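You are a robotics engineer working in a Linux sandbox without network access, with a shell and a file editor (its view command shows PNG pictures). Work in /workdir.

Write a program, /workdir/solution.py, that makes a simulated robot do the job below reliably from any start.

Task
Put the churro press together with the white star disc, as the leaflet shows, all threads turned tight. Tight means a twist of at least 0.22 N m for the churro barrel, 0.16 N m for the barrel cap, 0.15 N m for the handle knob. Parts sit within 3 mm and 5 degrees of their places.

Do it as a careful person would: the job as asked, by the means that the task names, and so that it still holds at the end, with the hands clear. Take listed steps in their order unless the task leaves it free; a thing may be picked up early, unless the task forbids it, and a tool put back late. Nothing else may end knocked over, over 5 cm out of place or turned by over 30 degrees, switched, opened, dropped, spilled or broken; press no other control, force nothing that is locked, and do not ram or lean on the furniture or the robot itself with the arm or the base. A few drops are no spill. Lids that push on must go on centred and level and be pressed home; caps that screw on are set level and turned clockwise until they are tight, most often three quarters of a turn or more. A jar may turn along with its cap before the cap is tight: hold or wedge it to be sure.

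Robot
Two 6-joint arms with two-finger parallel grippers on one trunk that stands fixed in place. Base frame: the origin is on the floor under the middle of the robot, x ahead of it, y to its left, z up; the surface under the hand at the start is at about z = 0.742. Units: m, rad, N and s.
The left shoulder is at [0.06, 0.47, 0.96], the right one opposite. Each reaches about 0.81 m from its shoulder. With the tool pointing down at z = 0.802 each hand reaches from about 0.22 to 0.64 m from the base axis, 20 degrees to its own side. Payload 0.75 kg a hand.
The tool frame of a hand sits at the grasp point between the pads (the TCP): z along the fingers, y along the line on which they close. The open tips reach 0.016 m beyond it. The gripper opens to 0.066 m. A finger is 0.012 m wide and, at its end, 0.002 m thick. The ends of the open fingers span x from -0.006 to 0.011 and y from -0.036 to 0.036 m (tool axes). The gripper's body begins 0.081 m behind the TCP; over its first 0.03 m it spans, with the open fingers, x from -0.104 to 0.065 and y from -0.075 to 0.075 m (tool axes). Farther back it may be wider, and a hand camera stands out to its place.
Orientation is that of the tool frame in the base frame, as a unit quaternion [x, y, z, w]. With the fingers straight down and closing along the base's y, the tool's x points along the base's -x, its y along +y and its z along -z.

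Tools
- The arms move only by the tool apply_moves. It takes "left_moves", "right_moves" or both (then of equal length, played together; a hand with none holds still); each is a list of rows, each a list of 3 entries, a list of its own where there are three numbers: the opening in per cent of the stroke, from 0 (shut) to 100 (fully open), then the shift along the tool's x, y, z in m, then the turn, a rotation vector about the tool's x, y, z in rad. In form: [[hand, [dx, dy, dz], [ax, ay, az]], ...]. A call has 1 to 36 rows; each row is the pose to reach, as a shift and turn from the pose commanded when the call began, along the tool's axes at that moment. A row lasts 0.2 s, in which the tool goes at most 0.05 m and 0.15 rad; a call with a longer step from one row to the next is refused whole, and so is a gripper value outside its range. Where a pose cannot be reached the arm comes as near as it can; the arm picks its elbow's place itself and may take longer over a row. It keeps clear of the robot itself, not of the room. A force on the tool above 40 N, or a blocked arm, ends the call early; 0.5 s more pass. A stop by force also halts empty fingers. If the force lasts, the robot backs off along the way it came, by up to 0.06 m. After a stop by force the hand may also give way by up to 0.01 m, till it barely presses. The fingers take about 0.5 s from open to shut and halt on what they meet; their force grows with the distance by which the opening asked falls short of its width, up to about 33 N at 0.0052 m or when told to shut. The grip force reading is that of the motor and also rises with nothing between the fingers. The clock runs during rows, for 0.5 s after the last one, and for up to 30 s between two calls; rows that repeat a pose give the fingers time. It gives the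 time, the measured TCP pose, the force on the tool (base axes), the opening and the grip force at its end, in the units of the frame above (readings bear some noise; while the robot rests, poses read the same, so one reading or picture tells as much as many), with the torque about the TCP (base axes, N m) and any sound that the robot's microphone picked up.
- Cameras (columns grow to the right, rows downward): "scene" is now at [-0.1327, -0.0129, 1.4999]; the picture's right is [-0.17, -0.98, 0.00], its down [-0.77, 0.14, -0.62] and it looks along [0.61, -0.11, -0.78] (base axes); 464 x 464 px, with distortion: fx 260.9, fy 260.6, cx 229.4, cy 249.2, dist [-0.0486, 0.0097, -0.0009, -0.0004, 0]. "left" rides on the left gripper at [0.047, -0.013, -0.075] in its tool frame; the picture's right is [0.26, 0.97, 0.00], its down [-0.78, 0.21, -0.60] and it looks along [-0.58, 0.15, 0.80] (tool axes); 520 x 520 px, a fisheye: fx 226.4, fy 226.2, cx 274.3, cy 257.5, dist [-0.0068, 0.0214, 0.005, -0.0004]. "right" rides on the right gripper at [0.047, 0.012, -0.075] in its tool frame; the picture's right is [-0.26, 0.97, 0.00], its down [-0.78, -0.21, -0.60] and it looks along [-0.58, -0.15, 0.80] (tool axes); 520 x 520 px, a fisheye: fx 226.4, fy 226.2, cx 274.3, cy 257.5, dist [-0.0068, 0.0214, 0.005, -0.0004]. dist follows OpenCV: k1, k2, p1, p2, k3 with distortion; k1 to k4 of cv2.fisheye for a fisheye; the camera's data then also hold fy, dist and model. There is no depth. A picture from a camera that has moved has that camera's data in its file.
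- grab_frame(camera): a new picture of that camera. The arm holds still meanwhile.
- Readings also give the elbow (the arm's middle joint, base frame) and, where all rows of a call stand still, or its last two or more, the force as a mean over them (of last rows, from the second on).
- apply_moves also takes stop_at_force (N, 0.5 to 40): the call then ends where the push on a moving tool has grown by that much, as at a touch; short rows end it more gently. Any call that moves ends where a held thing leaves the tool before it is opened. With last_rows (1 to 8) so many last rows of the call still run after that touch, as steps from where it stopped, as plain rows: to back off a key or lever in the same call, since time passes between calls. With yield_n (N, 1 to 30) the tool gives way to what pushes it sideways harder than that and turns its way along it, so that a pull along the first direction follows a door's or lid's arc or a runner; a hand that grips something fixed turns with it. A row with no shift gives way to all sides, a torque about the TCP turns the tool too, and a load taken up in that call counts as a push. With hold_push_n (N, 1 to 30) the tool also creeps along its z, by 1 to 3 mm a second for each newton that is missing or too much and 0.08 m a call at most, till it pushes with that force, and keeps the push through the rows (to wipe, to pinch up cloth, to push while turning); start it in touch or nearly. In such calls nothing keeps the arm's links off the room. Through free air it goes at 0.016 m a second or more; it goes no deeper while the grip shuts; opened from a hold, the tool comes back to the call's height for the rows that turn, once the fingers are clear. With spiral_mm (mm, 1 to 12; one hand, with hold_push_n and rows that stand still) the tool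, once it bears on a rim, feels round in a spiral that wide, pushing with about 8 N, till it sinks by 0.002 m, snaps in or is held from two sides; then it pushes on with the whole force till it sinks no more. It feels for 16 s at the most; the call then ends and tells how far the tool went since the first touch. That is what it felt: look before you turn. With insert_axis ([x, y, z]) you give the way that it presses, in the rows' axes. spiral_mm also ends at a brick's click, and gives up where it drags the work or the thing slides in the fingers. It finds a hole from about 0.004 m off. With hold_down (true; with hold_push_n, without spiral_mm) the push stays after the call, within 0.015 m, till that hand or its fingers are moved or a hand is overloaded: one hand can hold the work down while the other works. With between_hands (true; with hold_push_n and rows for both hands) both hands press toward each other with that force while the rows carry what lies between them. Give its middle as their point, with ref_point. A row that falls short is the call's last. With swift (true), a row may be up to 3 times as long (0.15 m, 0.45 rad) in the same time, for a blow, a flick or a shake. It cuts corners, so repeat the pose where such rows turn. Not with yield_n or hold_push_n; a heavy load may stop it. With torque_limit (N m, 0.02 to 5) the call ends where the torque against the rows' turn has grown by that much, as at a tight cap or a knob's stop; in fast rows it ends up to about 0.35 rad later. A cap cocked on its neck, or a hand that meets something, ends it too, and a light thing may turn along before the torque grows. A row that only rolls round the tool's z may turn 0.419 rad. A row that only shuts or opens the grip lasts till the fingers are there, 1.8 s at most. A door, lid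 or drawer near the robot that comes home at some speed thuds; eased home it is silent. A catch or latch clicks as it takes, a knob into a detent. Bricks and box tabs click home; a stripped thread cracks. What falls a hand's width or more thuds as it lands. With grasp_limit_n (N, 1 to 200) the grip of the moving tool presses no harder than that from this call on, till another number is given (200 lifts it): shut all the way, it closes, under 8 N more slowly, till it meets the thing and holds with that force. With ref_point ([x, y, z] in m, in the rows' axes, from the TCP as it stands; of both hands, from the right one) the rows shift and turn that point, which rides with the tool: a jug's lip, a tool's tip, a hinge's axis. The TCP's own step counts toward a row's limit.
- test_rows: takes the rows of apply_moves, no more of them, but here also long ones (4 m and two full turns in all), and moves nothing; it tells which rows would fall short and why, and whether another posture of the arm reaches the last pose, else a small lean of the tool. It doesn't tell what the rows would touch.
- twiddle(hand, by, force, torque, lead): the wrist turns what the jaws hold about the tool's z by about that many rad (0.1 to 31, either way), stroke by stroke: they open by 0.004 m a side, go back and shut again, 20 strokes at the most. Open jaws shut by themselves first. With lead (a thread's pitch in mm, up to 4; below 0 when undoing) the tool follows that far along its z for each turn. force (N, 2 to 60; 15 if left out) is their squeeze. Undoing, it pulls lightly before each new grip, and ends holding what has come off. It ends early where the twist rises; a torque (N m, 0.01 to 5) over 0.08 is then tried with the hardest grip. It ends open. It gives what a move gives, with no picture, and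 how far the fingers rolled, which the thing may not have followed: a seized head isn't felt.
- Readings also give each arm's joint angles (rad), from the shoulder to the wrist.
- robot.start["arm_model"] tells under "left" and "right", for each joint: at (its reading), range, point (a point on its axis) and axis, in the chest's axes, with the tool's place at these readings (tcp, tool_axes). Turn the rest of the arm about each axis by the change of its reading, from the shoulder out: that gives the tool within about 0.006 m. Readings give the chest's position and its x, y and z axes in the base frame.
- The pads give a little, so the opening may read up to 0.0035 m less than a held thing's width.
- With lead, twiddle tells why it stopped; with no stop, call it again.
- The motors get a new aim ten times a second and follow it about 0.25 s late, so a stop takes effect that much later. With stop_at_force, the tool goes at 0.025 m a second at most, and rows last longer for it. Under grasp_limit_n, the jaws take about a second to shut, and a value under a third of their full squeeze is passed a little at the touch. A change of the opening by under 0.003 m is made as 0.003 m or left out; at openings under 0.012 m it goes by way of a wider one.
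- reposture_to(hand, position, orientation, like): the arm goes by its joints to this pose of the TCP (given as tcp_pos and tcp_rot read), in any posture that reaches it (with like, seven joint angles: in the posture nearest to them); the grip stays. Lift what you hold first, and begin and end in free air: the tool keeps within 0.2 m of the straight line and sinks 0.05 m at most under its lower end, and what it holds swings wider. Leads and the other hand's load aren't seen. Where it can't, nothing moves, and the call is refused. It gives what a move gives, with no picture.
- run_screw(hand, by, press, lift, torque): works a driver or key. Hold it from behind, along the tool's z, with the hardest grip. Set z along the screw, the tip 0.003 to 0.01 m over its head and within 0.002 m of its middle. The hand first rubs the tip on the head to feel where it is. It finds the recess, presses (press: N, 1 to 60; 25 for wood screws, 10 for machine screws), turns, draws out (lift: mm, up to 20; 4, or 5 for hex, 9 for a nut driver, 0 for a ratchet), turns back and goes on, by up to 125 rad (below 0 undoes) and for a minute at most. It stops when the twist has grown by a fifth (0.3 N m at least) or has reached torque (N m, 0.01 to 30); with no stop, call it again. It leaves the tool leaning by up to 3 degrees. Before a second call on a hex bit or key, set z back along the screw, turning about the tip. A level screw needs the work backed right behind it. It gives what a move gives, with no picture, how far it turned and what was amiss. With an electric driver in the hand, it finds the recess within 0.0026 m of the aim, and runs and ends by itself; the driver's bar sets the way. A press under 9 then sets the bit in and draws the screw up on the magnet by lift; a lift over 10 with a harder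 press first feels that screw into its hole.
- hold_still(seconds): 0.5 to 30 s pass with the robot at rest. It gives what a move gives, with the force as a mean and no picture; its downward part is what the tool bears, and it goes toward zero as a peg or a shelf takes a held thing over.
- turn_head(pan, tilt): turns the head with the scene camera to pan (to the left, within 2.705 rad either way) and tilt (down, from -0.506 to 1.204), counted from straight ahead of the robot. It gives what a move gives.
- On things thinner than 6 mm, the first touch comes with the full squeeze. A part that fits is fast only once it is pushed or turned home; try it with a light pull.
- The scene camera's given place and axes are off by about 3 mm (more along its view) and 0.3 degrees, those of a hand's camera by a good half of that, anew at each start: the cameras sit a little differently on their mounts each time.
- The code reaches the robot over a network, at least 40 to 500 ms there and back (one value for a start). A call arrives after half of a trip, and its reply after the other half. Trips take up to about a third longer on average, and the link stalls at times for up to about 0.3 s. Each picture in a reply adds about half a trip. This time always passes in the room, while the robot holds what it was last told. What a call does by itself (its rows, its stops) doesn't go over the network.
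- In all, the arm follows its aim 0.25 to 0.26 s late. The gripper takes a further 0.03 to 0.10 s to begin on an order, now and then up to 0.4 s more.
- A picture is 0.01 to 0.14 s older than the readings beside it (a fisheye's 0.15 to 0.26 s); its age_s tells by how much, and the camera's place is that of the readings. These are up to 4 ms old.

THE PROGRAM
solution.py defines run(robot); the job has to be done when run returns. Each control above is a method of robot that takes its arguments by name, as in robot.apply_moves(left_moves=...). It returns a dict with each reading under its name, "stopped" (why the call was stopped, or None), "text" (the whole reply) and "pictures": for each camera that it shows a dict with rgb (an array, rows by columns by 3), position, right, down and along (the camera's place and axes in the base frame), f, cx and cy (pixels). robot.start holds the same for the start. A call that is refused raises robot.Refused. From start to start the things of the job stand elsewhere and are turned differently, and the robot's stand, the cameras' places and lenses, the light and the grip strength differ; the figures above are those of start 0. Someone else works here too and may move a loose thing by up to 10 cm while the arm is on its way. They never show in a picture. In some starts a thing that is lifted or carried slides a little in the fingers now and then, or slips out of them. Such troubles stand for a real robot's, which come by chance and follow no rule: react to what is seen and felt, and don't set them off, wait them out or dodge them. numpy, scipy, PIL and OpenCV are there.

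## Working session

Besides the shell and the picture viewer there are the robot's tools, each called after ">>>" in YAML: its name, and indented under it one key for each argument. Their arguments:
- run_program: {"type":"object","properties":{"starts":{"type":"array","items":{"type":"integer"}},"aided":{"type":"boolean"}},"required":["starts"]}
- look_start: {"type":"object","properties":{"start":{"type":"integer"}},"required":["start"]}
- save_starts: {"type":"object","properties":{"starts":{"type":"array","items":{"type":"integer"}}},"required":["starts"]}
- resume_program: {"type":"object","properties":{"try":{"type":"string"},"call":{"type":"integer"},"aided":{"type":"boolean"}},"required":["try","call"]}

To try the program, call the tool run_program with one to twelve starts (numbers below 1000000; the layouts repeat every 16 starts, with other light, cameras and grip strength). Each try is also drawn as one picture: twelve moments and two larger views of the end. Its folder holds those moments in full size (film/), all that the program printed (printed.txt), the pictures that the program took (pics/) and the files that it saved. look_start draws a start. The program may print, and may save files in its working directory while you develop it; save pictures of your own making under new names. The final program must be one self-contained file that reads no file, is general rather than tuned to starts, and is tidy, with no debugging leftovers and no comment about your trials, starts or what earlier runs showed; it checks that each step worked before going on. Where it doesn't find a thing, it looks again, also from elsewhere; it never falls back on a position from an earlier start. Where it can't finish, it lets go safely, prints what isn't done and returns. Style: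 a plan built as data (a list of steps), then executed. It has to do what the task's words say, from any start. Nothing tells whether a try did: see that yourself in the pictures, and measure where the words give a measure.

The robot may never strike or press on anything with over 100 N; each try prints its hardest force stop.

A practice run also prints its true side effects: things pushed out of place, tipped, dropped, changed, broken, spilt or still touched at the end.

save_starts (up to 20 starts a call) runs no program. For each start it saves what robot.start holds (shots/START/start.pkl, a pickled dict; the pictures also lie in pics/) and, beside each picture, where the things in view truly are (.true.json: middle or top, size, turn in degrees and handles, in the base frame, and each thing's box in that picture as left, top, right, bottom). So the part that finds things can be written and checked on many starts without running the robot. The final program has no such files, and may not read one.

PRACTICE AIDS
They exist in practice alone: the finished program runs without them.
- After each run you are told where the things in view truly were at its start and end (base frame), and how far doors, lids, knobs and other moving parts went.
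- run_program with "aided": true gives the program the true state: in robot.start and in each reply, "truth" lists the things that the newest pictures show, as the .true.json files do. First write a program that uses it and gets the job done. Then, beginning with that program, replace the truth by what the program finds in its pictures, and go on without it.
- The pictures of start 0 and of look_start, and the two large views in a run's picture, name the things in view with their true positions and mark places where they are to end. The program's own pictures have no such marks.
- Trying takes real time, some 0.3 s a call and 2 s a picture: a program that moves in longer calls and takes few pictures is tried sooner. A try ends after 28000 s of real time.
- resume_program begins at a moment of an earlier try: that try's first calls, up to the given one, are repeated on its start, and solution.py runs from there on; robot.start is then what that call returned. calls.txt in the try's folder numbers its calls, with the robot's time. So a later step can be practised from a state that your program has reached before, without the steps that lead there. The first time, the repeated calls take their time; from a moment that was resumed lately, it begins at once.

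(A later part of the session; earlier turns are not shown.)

```bash
cd /workdir; ls; ls src dev exp runs; wc -l src/*.py; cat build.py; cat dev/hooks.py
```

```text
build.py
dev
exp
lg
pics
runs
shots
solution.py
src
start0
dev:
arm1.py
base0.py
ca.py
cam.py
ed.py
fing.py
fitdev.py
fr.py
geo.pkl
geo.py
hooks.py
k.py
kin.py
l2.py
lib.py
list.py
see.py
sheet.png
st.py
sv.py
t.py
t2.py
t3.py
t4.py
t5.py
t6.py
t7.py
v.png
v1.png
w

exp:
a.py
b.py
c.py
cc.py
fine.py
s.py

runs:
002_start1
003_start4
004_start11
005_start0
006_start13
006_start14
006_start4
007_start14
008_start13
009_start8
010_start8
011_start8
012_start14
012_start8
013_start8
014_start8
015_start8
016_start8
017_start8
018_start8
019_start8
020_start14
020_start8
021_start8
022_start8
023_start8
024_start8
025_start8
026_start8
027_start8
028_start8
029_start8
030_start8
031_start8
032_start16
032_start17
032_start18
032_start19
032_start20
032_start21
032_start22
032_start23
033_start25
033_start26
033_start27
033_start28
033_start29
033_start31

src:
a_geometry.py
b_shapes.py
c_vision.py
cs_search.py
d_motion.py
e_grasps.py
f_handling.py
g_assembly.py
  155 src/a_geometry.py
  143 src/b_shapes.py
  456 src/c_vision.py
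  176 src/cs_search.py
  233 src/d_motion.py
  143 src/e_grasps.py
  100 src/f_handling.py
  309 src/g_assembly.py
 1715 total
"""usage: build.py [experiment file] [run folder, checkpoint]   (no arguments: the final program)"""
import glob,sys,pickle,base64,zlib
s='\n\n'.join(open(f).read() for f in sorted(glob.glob('/workdir/src/*.py')))
if len(sys.argv)>1:
    s+='\n\nSAVED=None\n'
    if len(sys.argv)>2:
        d=glob.glob(f'/workdir/runs/{sys.argv[2]}*')[0]; C=pickle.load(open(d+'/marks.pkl','rb'))
        if len(sys.argv)<4: print([(k,v[0]) for k,v in C.items()]); sys.exit()
        n,b=C[sys.argv[3]]; print('resume',d.split('/')[-1],'call',n); s+=f'SAVED=({n},{base64.b64encode(b)!r})\n'
    s+=open('/workdir/dev/hooks.py').read()+'\n'+open('/workdir/exp/'+sys.argv[1]+'.py').read()
open('/workdir/solution.py','w').write(s); compile(s,'solution.py','exec')
# ---- dev hooks
import pickle,zlib,base64,traceback,copy,time
np.set_printoptions(suppress=True,linewidth=220,precision=2)
LOGF=open('log.txt','w'); MARKS={}; SHOTS=[]; CALLS=[]
class Spy:
    n=0
    def __init__(s,r): s.r=r; s.start=r.start; s.Refused=r.Refused; s.truth={}; s.note(r.start)
    def note(s,rep):
        for t in rep.get('truth') or []:
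            if 'size' in t: s.truth[t['name']]=t
    def __getattr__(s,k):
        f=getattr(s.r,k)
        def g(**a):
            try: rep=f(**a)
            except s.Refused as e:
                Spy.n+=1; log('REFUSED',k,e); raise
            Spy.n+=1; s.note(rep)
            CALLS.append((Spy.n,k,a,{x:y for x,y in rep.items() if x not in('pictures',)}))
            extra=[l for l in rep.get('text','').split('\n') if not l.startswith(('t:','left_','right_','chest','head','left joints','right joints','truth'))]
            if extra and k!='grab_frame': log('  >',k,' | '.join(extra)[:400])
            return rep
        return g
def log(*a): print(Spy.n,*a,file=LOGF,flush=True)
def dump(w): return {k:copy.deepcopy(v) for k,v in w.__dict__.items() if k not in('robot','world','arms')}
TN={'board':'disc board','ribbon disc':'ribbon disc','star disc':'star disc','ring':'sealing ring','foot':'churro press foot','barrel':'churro barrel','plunger':'plunger','cap':'barrel cap','handle':'cross handle','knob':'handle knob'}
_pic=World.picture
def _picture(w,camera,shot):
    SHOTS.append(dict(n=Spy.n,png=cv2.imencode('.png',shot['rgb'])[1],camera=camera,shot={k:v for k,v in shot.items() if k!='rgb'},world=zlib.compress(pickle.dumps(dump(w)),1),truth=copy.deepcopy(SPY.truth)))
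    return _pic(w,camera,shot)
World.picture=_picture
def mark(name,shop):
    MARKS[name]=(Spy.n,zlib.compress(pickle.dumps((dump(shop),dump(shop.world),{s:dump(a) for s,a in shop.arms.items()})))); log('MARK',name)
def restore(robot,cls):
    a,b,c=pickle.loads(zlib.decompress(base64.b64decode(SAVED[1]))); Spy.n=SAVED[0]
    shop=cls.__new__(cls); shop.__dict__.update(a); shop.robot=robot; shop.world=World(); shop.world.__dict__.update(b); shop.arms={}
    for s in SIDES:
        x=shop.arms[s]=Arm.__new__(Arm); x.__dict__.update(c[s]); x.robot=robot; x.world=shop.world
    log('restored',abs(shop.world.joints['right']-np.delete(robot.start['right_joint angles'],2)).max() if 'right_joint angles' in robot.start else '')
    return shop
_run=globals().get('run')
def run(robot):
    global SPY
    SPY=Spy(robot); t0=time.process_time()
    try: main(SPY)
    except Exception: e=traceback.format_exc(); log(e); print(e[-150:])
    finally:
        log('cpu',time.process_time()-t0)
        pickle.dump(MARKS,open('marks.pkl','wb')); pickle.dump(SHOTS,open('shots.pkl','wb')); pickle.dump(CALLS,open('calls.pkl','wb'))
U=np.array([1e3]*3+[1/DEG]*3)
def tpose(n,t):
    return shift(*t['centre'])@turn('z',t['yaw']*DEG+(n=='board')*np.pi/2)@turn('y',t['tilt']*DEG)@shift(*-KINDS[n].shape.middle)
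def terr(w,n):
    t=SPY.truth.get(TN[n])
    return '' if t is None else '[%.0f %.0f %.0f]'%tuple((carry(w.pose(n),KINDS[n].shape.middle)-t['centre'])*1e3)
def tr(n):
    t=SPY.truth[TN[n]]; return f"{n} {t['centre']} yaw {t['yaw']} tilt {t['tilt']}"
_learn=World.learn
def learn(w,p,names=None):
    r=_learn(w,p,names); log('  see',p.camera[0],'h%.1f'%(w.height()*1e3),' '.join(f'{n[:4]}:{v:.2f}{terr(w,n)}' for n,v in r.items())); return r
World.learn=learn
def seeded(robot,cls):
    if SAVED: return restore(robot,cls)
    s=cls(robot); w=s.world
    for side in SIDES: s.park(side)
    robot.turn_head(pan=0,tilt=.9); robot.grab_frame(camera='scene')
    h=robot.truth['disc board']['foot_top_z'][0]; w.state[0]=h-TABLE_HEIGHT; w.doubt[0,0]=.002**2
    for n in KINDS: w.lay(n,tpose(n,robot.truth[TN[n]]),.002); w.placed[n][2,3]=KINDS[n].resting(KINDS[n].rests[0])[2,3]+.018*(n in('ring','star disc','ribbon disc'))
    w.bare=GRID[(GRID[...,0]>.24)&(GRID[...,0]<.6)&(GRID[...,1]>-.25)&(GRID[...,1]<.3)]
    s.look('scene')
    for side in SIDES:
        for x,y,z,roll,pitch in ((.33,-.16,1.02,0,.2),(.42,-.12,1.0,1.5,0),(.46,-.16,1.0,-1.5,.1),(.38,-.05,1.0,2.9,.3)):
            s.arms[side].travel(postures('right',shift(x,y,z)@turn('z',.9)@turn('y',-pitch)@DOWN@turn('z',roll))[0]); s.look(side)
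        s.park(side)
        log(side,w.state[w.at[side,'offset']]/DEG,w.state[w.at[side,'mount']]*U)
    mark('seen',s); return s
def F(a):
    r=a.reply; f=np.r_[r.get(a.side+'_mean force',r[a.side+'_wrist_force']),r[a.side+'_torque']]; J=slope(lambda x:links(a.side,x)[2],a.q,range(6))
    return f"F {f} tau {J.T@f} lag {((a.q-a.aim-a.rest_lag(a.q))*1e3).round(0)}"
def traced(cls,f,after=None):
    g=getattr(cls,f)
    def h(s,*a,**k):
        log(f.upper(),*[x for x in a if isinstance(x,(str,Hold))],*[x[:3,3] for x in a if f=='set_down' and isinstance(x,np.ndarray)]); r=g(s,*a,**k)
        if after: log('  =',*after(s,*a))
        return r
    setattr(cls,f,h)
traced(Workshop,'pick',lambda s,n,h,*a:(s.arms[h.side].opening,tr(n))); traced(Workshop,'set_down')
traced(Job,'line_up',lambda s,n,like,base,h:(gap(s.above(base,h,like),s.world.pose(n))*U,tr(n),tr(base)))
traced(Job,'check_seated',lambda s,side,n,h:(gap(shift(z=h),s.world.relative(n,SEATS[n].base))[:3]*1e3,tr(n),tr(SEATS[n].base)))
traced(Job,'steady')
```

```bash
cd /workdir; cat src/a_geometry.py src/b_shapes.py
```

```text
"""Assembles the churro press with two arms.

The parts are found by fitting their outlines to the pictures. One Kalman filter keeps their poses together
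with the errors of the arms and cameras, so every picture also calibrates the robot. PLAN, at the end of the
file, lists the steps of the leaflet; each is carried out, checked and, if need be, tried again.
"""
import copy
import itertools
from dataclasses import dataclass, field

import cv2
import numpy as np
from scipy import ndimage
from scipy.spatial import cKDTree
from scipy.spatial.distance import cdist
from scipy.spatial.transform import Rotation

MM = 0.001
DEG = np.pi / 180
UP = np.array([0.0, 0.0, 1.0])
SIDES = ("left", "right")


class Setback(Exception):
    """A step did not go as it should."""


# ---------------------------------------------------------------- poses (4 x 4 matrices)

def norm(v):
    return np.linalg.norm(v, axis=-1)


def unit(v):
    return v / np.maximum(norm(v), 1e-12)[..., None]


def shift(x=0.0, y=0.0, z=0.0):
    pose = np.eye(4)
    pose[:3, 3] = x, y, z
    return pose


def turn(axis, angle):
    i, j = {"x": (1, 2), "y": (2, 0), "z": (0, 1)}[axis]
    pose = np.eye(4)
    pose[i, i] = pose[j, j] = np.cos(angle)
    pose[j, i] = np.sin(angle)
    pose[i, j] = -pose[j, i]
    return pose


def inverse(pose):
    back = np.eye(4)
    back[:3, :3] = pose[:3, :3].T
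    back[:3, 3] = -pose[:3, 3] @ pose[:3, :3]
    return back


def carry(pose, points):
    return np.asarray(points) @ pose[:3, :3].T + pose[:3, 3]


def nudged(pose, twist):
    """The pose shifted by twist[:3] and turned about its own origin by twist[3:], both in the outer axes."""
    new = pose.copy()
    new[:3, :3] = cv2.Rodrigues(np.array(twist[3:], float))[0] @ pose[:3, :3]
    new[:3, 3] += twist[:3]
    return new


def gap(start, end):
    """The twist that nudges one pose into the other."""
    return np.r_[end[:3, 3] - start[:3, 3], Rotation.from_matrix(end[:3, :3] @ start[:3, :3].T).as_rotvec()]


def slope(function, x, entries):
    """How the pose function(x) moves with each of the given entries of x."""
    here, columns = function(x), np.zeros((6, len(x)))
    for i in entries:
        near = x.copy()
        near[i] += 1e-6
        change = (function(near) - here) / 1e-6
        spin = change[:3, :3] @ here[:3, :3].T
        columns[:, i] = *change[:3, 3], spin[2, 1], spin[0, 2], spin[1, 0]
    return columns


def lean(pose):
    return np.arccos(np.clip(pose[2, 2], -1, 1))


def heading(pose):
    return np.arctan2(pose[1, 0], pose[0, 0])


def wrap(angle, period=2 * np.pi):
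    return (angle + period / 2) % period - period / 2


def ramp(value, zero, one):
    return np.clip((value - zero) / (one - zero), 0, 1)


# ---------------------------------------------------------------- the arms (the left mirrors the right)

MIRROR = np.diag([1.0, -1.0, 1.0, 1.0])
DOWN = turn("y", np.pi)
SHOULDER = shift(0.06, -0.47, 0.96)
UPPER_ARM = shift(0.0595, 0, 0.3)
FOREARM, HAND = 0.3, 0.1997
JOINT_LOW = np.array([-3.054, -1.815, 0.035, -3.054, -1.832, -3.054])
JOINT_HIGH = np.array([3.054, 1.221, 3.106, 3.054, 2.199, 3.054])
STROKE = 0.0665


def sided(side, pose):
    return MIRROR @ pose @ MIRROR if side == "left" else pose


def links(side, q):
    """The frames of elbow, wrist and tool."""
    elbow = SHOULDER @ turn("z", q[0]) @ turn("y", q[1]) @ UPPER_ARM
    wrist = elbow @ turn("y", q[2] - np.pi / 2) @ shift(FOREARM)
    tool = wrist @ turn("x", q[3]) @ turn("y", q[4] + np.pi / 2) @ turn("z", q[5]) @ shift(z=HAND)
    return sided(side, elbow), sided(side, wrist), sided(side, tool)


def postures(side, tool):
    """The joint angles that give a tool pose: one set for each way of bending the wrist, or none."""
    tool = sided(side, tool)
    wrist = tool[:3, 3] - HAND * tool[:3, 2] - SHOULDER[:3, 3]
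    upper, crank = norm(UPPER_ARM[:3, 3]), np.arctan2(UPPER_ARM[0, 3], UPPER_ARM[2, 3])
    cosine = (wrist @ wrist - upper ** 2 - FOREARM ** 2) / (2 * upper * FOREARM)
    if abs(cosine) > 1:
        return []
    bend = np.arccos(cosine)
    waist, elbow = np.arctan2(wrist[1], wrist[0]), bend + crank
    shoulder = (np.arctan2(np.hypot(*wrist[:2]), wrist[2]) - crank
                - np.arctan2(FOREARM * np.sin(bend), upper + FOREARM * cosine))
    rest = turn("y", np.pi / 2 - shoulder - elbow) @ turn("z", -waist) @ tool
    found = []
    for way in (1, -1):
        roll, pitch = np.arctan2(way * rest[1, 2], -way * rest[2, 2]), way * np.arccos(np.clip(rest[0, 2], -1, 1))
        spin = heading(turn("y", -pitch - np.pi / 2) @ turn("x", -roll) @ rest)
        found.append(np.array([waist, shoulder, elbow, roll, pitch, spin]))
    return found


def burden(q):
    """Roughly the torque of the arm's own weight on each joint."""
    forearm = q[1] + q[2] - np.pi / 2
    hand = 0.8 * (np.cos(forearm) * np.cos(q[4]) - np.sin(forearm) * np.sin(q[4]) * np.cos(q[3]))
    elbow = hand + 3.8 * np.cos(forearm)
    return np.array([0, elbow + 6.6 * np.sin(q[1] + 0.2), elbow, 0, hand, 0])
# ---------------------------------------------------------------- the parts

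class Shape:
    """A solid made of lofts. A loft is (colour, rings of corners, indices of the rings that show as creases)."""

    def __init__(self, *lofts):
        quads, normals, paints, edges = [], [], [], []
        for colour, rings, creases in lofts:
            paint = COLOURS.index(colour)
            ahead = np.roll(rings, -1, 1)
            above, across = np.roll(rings, -1, 0), np.roll(ahead, -1, 0)
            normal = unit(np.cross(across - rings, above - ahead))
            quads.append(np.stack([rings, ahead, across, above], 2).reshape(-1, 4, 3))
            normals.append(normal.reshape(-1, 3))
            paints += [paint] * len(quads[-1])
            for k, i in np.ndindex(rings.shape[:2]):
                for end, first, second, crease in ((ahead[k, i], normal[k, i], normal[k - 1, i], k in creases),
                                                   (above[k, i], normal[k, i - 1], normal[k, i], False)):
                    run = end - rings[k, i]
                    if np.cross(first, second) @ run > 1e-9 and norm(run) > 0.2 * MM:
                        count = int(norm(run) / (2 * MM)) + 1
                        edges += [(*(rings[k, i] + run * (n + 0.5) / count), *unit(run), *first, *second,
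                                   crease, paint) for n in range(count)]
        edges = np.array(edges)
        self.quads, self.normals, self.paints = np.vstack(quads), np.vstack(normals), np.array(paints)
        self.points, self.runs, self.first, self.second = np.split(edges[:, :12], 4, axis=1)
        self.creased, self.edge_paints = edges[:, 12] > 0, edges[:, 13].astype(int)
        self.middle = (self.points.min(0) + self.points.max(0)) / 2
        self.reach = norm(self.points - self.middle).max()
        self.height = self.points[:, 2].max()
        self.skin = thinned(self.points, 3 * MM)
        self.hull = thinned(self.points, 14 * MM)

    def contour(self, pose, eye):
        """The edge points that face an eye: place, direction, outward side, paint, and which are only creases."""
        sight = carry(inverse(pose), eye) - self.points
        first, second = (sight * self.first).sum(1) > 0, (sight * self.second).sum(1) > 0
        shown = (first != second) | (first & self.creased)
        axes = pose[:3, :3].T
        return (carry(pose, self.points[shown]), self.runs[shown] @ axes,
                unit(self.first + self.second)[shown] @ axes, self.edge_paints[shown], (first & second)[shown])

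    def strike(self, pose, eye, points):
        """Where rays from the eye through the points meet the solid (1 is at the point), and the paint there."""
        back = inverse(pose)
        eye = carry(back, eye)
        rays = carry(back, points) - eye
        depth, paint = np.full(len(rays), np.inf), np.full(len(rays), -1)
        near = np.flatnonzero(norm(np.cross(unit(rays), self.middle - eye)) < self.reach)
        level = ((self.quads[:, 0] - eye) * self.normals).sum(1)
        facing = level < 0
        if len(near) and facing.any():
            corners = self.quads[facing] - eye
            walls = np.cross(corners, np.roll(corners, -1, 1))
            inside = np.all([rays[near] @ walls[:, k].T <= 0 for k in range(4)], axis=0)
            hits = np.where(inside, level[facing] / np.minimum(rays[near] @ self.normals[facing].T, -1e-12), np.inf)
            depth[near], paint[near] = hits.min(1), self.paints[facing][hits.argmin(1)]
        return depth, paint


def spread(points, cell):
    """The indices of one point for each cell of a grid."""
    return np.unique(np.floor(points / cell), axis=0, return_index=True)[1]


def thinned(points, cell):
    return points[spread(points, cell)]


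def turned(colour, profile, creases=()):
    """A loft turned from (radius, height) pairs in mm."""
    angle = np.arange(48) * np.pi / 24
    return colour, MM * np.array([np.c_[r * np.cos(angle), r * np.sin(angle), np.full(48, z)]
                                  for r, z in profile]), creases


def milled(colour, profile, creases=()):
    """A loft of rectangles with cut corners: (half length, half width, cut, height) in mm."""
    rings = [[(a, b - c, z), (a - c, b, z), (c - a, b, z), (-a, b - c, z),
              (-a, c - b, z), (c - a, -b, z), (a - c, -b, z), (a, c - b, z)] for a, b, c, z in profile]
    return colour, MM * np.array(rings, float), creases


def block(colour, half_length, half_width, bottom, top):
    return milled(colour, [(0, 0, 0, bottom), (half_length, half_width, 0.1, bottom),
                           (half_length, half_width, 0.1, top), (0, 0, 0, top)])


@dataclass
class Kind:
    """What is known of a part beforehand."""
    shape: Shape
    colour: str
    rests: tuple            # the leans of its axis at which it can lie, the usual one first
    symmetry: float = 0.0   # the turn about its axis after which it looks the same; 0 if round
    width: float = 0.0      # between the fingers
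    grips: tuple = ()       # heights on its axis at which the pads may take it
    bite: float = 5 * MM    # how far the fingertips reach beyond that point
    wall: float = 0.0       # if it is taken by its wall, how far that is from the axis
    rough: float = 0.35 * MM  # how far its true outline may lie from the shape's

    def period(self, tilt):
        """The turn about the upright after which it looks the same, when it lies at that lean."""
        return self.symmetry if abs(np.cos(tilt)) > 0.98 or self.symmetry else 2 * np.pi

    def resting(self, tilt):
        """The pose in which it lies at that lean, with its middle over the origin."""
        pose = turn("x", tilt) @ shift(*-self.shape.middle)
        return shift(z=-carry(pose, self.shape.points)[:, 2].min()) @ pose


COLOURS = ("red", "blue", "yellow", "white", "steel", "dark", "wood", "green", "other")
DISC_PROFILE = [(0, 0), (24.8, 0), (24.8, 5.6), (0, 5.6)]
BOARD_HALF, BOARD_HEIGHT = (125 * MM, 40 * MM), 8 * MM
PEDESTALS = MM * np.array([(-85, 0, 18), (0, 0, 18), (85, 0, 18)])
FLANGE = (13 * MM, 22 * MM)
SQUARE = (149.7 * MM, 163.7 * MM)
SQUARE_HALF = 4.3 * MM

KINDS = {
    "board": Kind(Shape(block("wood", 125, 40, 0, 8)), "wood", (0,), np.pi),
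    "ribbon disc": Kind(Shape(turned("yellow", DISC_PROFILE, (2,))), "yellow", (0,)),
    "star disc": Kind(Shape(turned("white", DISC_PROFILE, (2,))), "bright", (0,), 0, 49.6 * MM, (2 * MM,), 2.5 * MM),
    "ring": Kind(Shape(turned("blue", [(18, 0), (24.7, 0), (24.7, 3.5), (18, 3.5)])),
                 "blue", (0,), 0, 6.7 * MM, (2 * MM,), 2.5 * MM, 21.35 * MM),
    "foot": Kind(Shape(turned("red", [(32, 0), (35.3, 0), (28.8, 11.5), (28.8, 35.7), (25.7, 35.7), (25.7, 17.5),
                                      (17.7, 17.5), (17.7, 14), (25, 14)])),
                 "red", (0, np.pi), 0, 57.6 * MM, (26 * MM,), 8 * MM),
    "barrel": Kind(Shape(turned("steel", [(22, 0), (24.7, 0), (24.7, 15), (28, 15), (28, 19), (25, 19), (25, 120),
                                          (22, 120)])),
                   "bright", (92 * DEG, 0, np.pi), 0, 50 * MM, (100 * MM, 75 * MM, 45 * MM), 12 * MM),
    "plunger": Kind(Shape(turned("white", [(0, 0), (21.2, 0), (21.2, 11.2), (6.15, 11.2), (6.15, 149.7), (0, 149.7)], (2,)),
                          turned("steel", [(0, 163.7), (3, 163.7), (3, 172.7), (0, 172.7)])),
                    "bright", (0, 96.5 * DEG), 0, 12.3 * MM, (137 * MM,), 8 * MM),
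    "cap": Kind(Shape(turned("red", [(25.5, 0), (28.5, 0), (28.85, 13.6), (11.6, 13.6), (11.6, 20), (6.8, 20),
                                     (6.8, 11), (25.5, 11)], (2, 4, 5))),
                "red", (0, np.pi), 0, 57.6 * MM, (7 * MM,)),
    "handle": Kind(Shape(milled("red", [(4.6, 4.6, 0.1, 0), (48.5, 9.5, 1, 0), (50, 11, 1.6, 1.5), (50, 11, 1.6, 12.8),
                                        (48.5, 9.5, 1, 14.3), (4.6, 4.6, 0.1, 14.3)], (5,))),
                   "red", (0,), np.pi, 22 * MM, (7 * MM,)),
    "knob": Kind(Shape(turned("dark", [(0, 0), (9, 0), (9, 4), (12.3, 4), (12.8, 6), (12.8, 16.5), (12.3, 19), (0, 19)])),
                 "black", (0, np.pi / 2, np.pi), 0, 26.5 * MM, (9.5 * MM,), rough=0.7 * MM),
}
```

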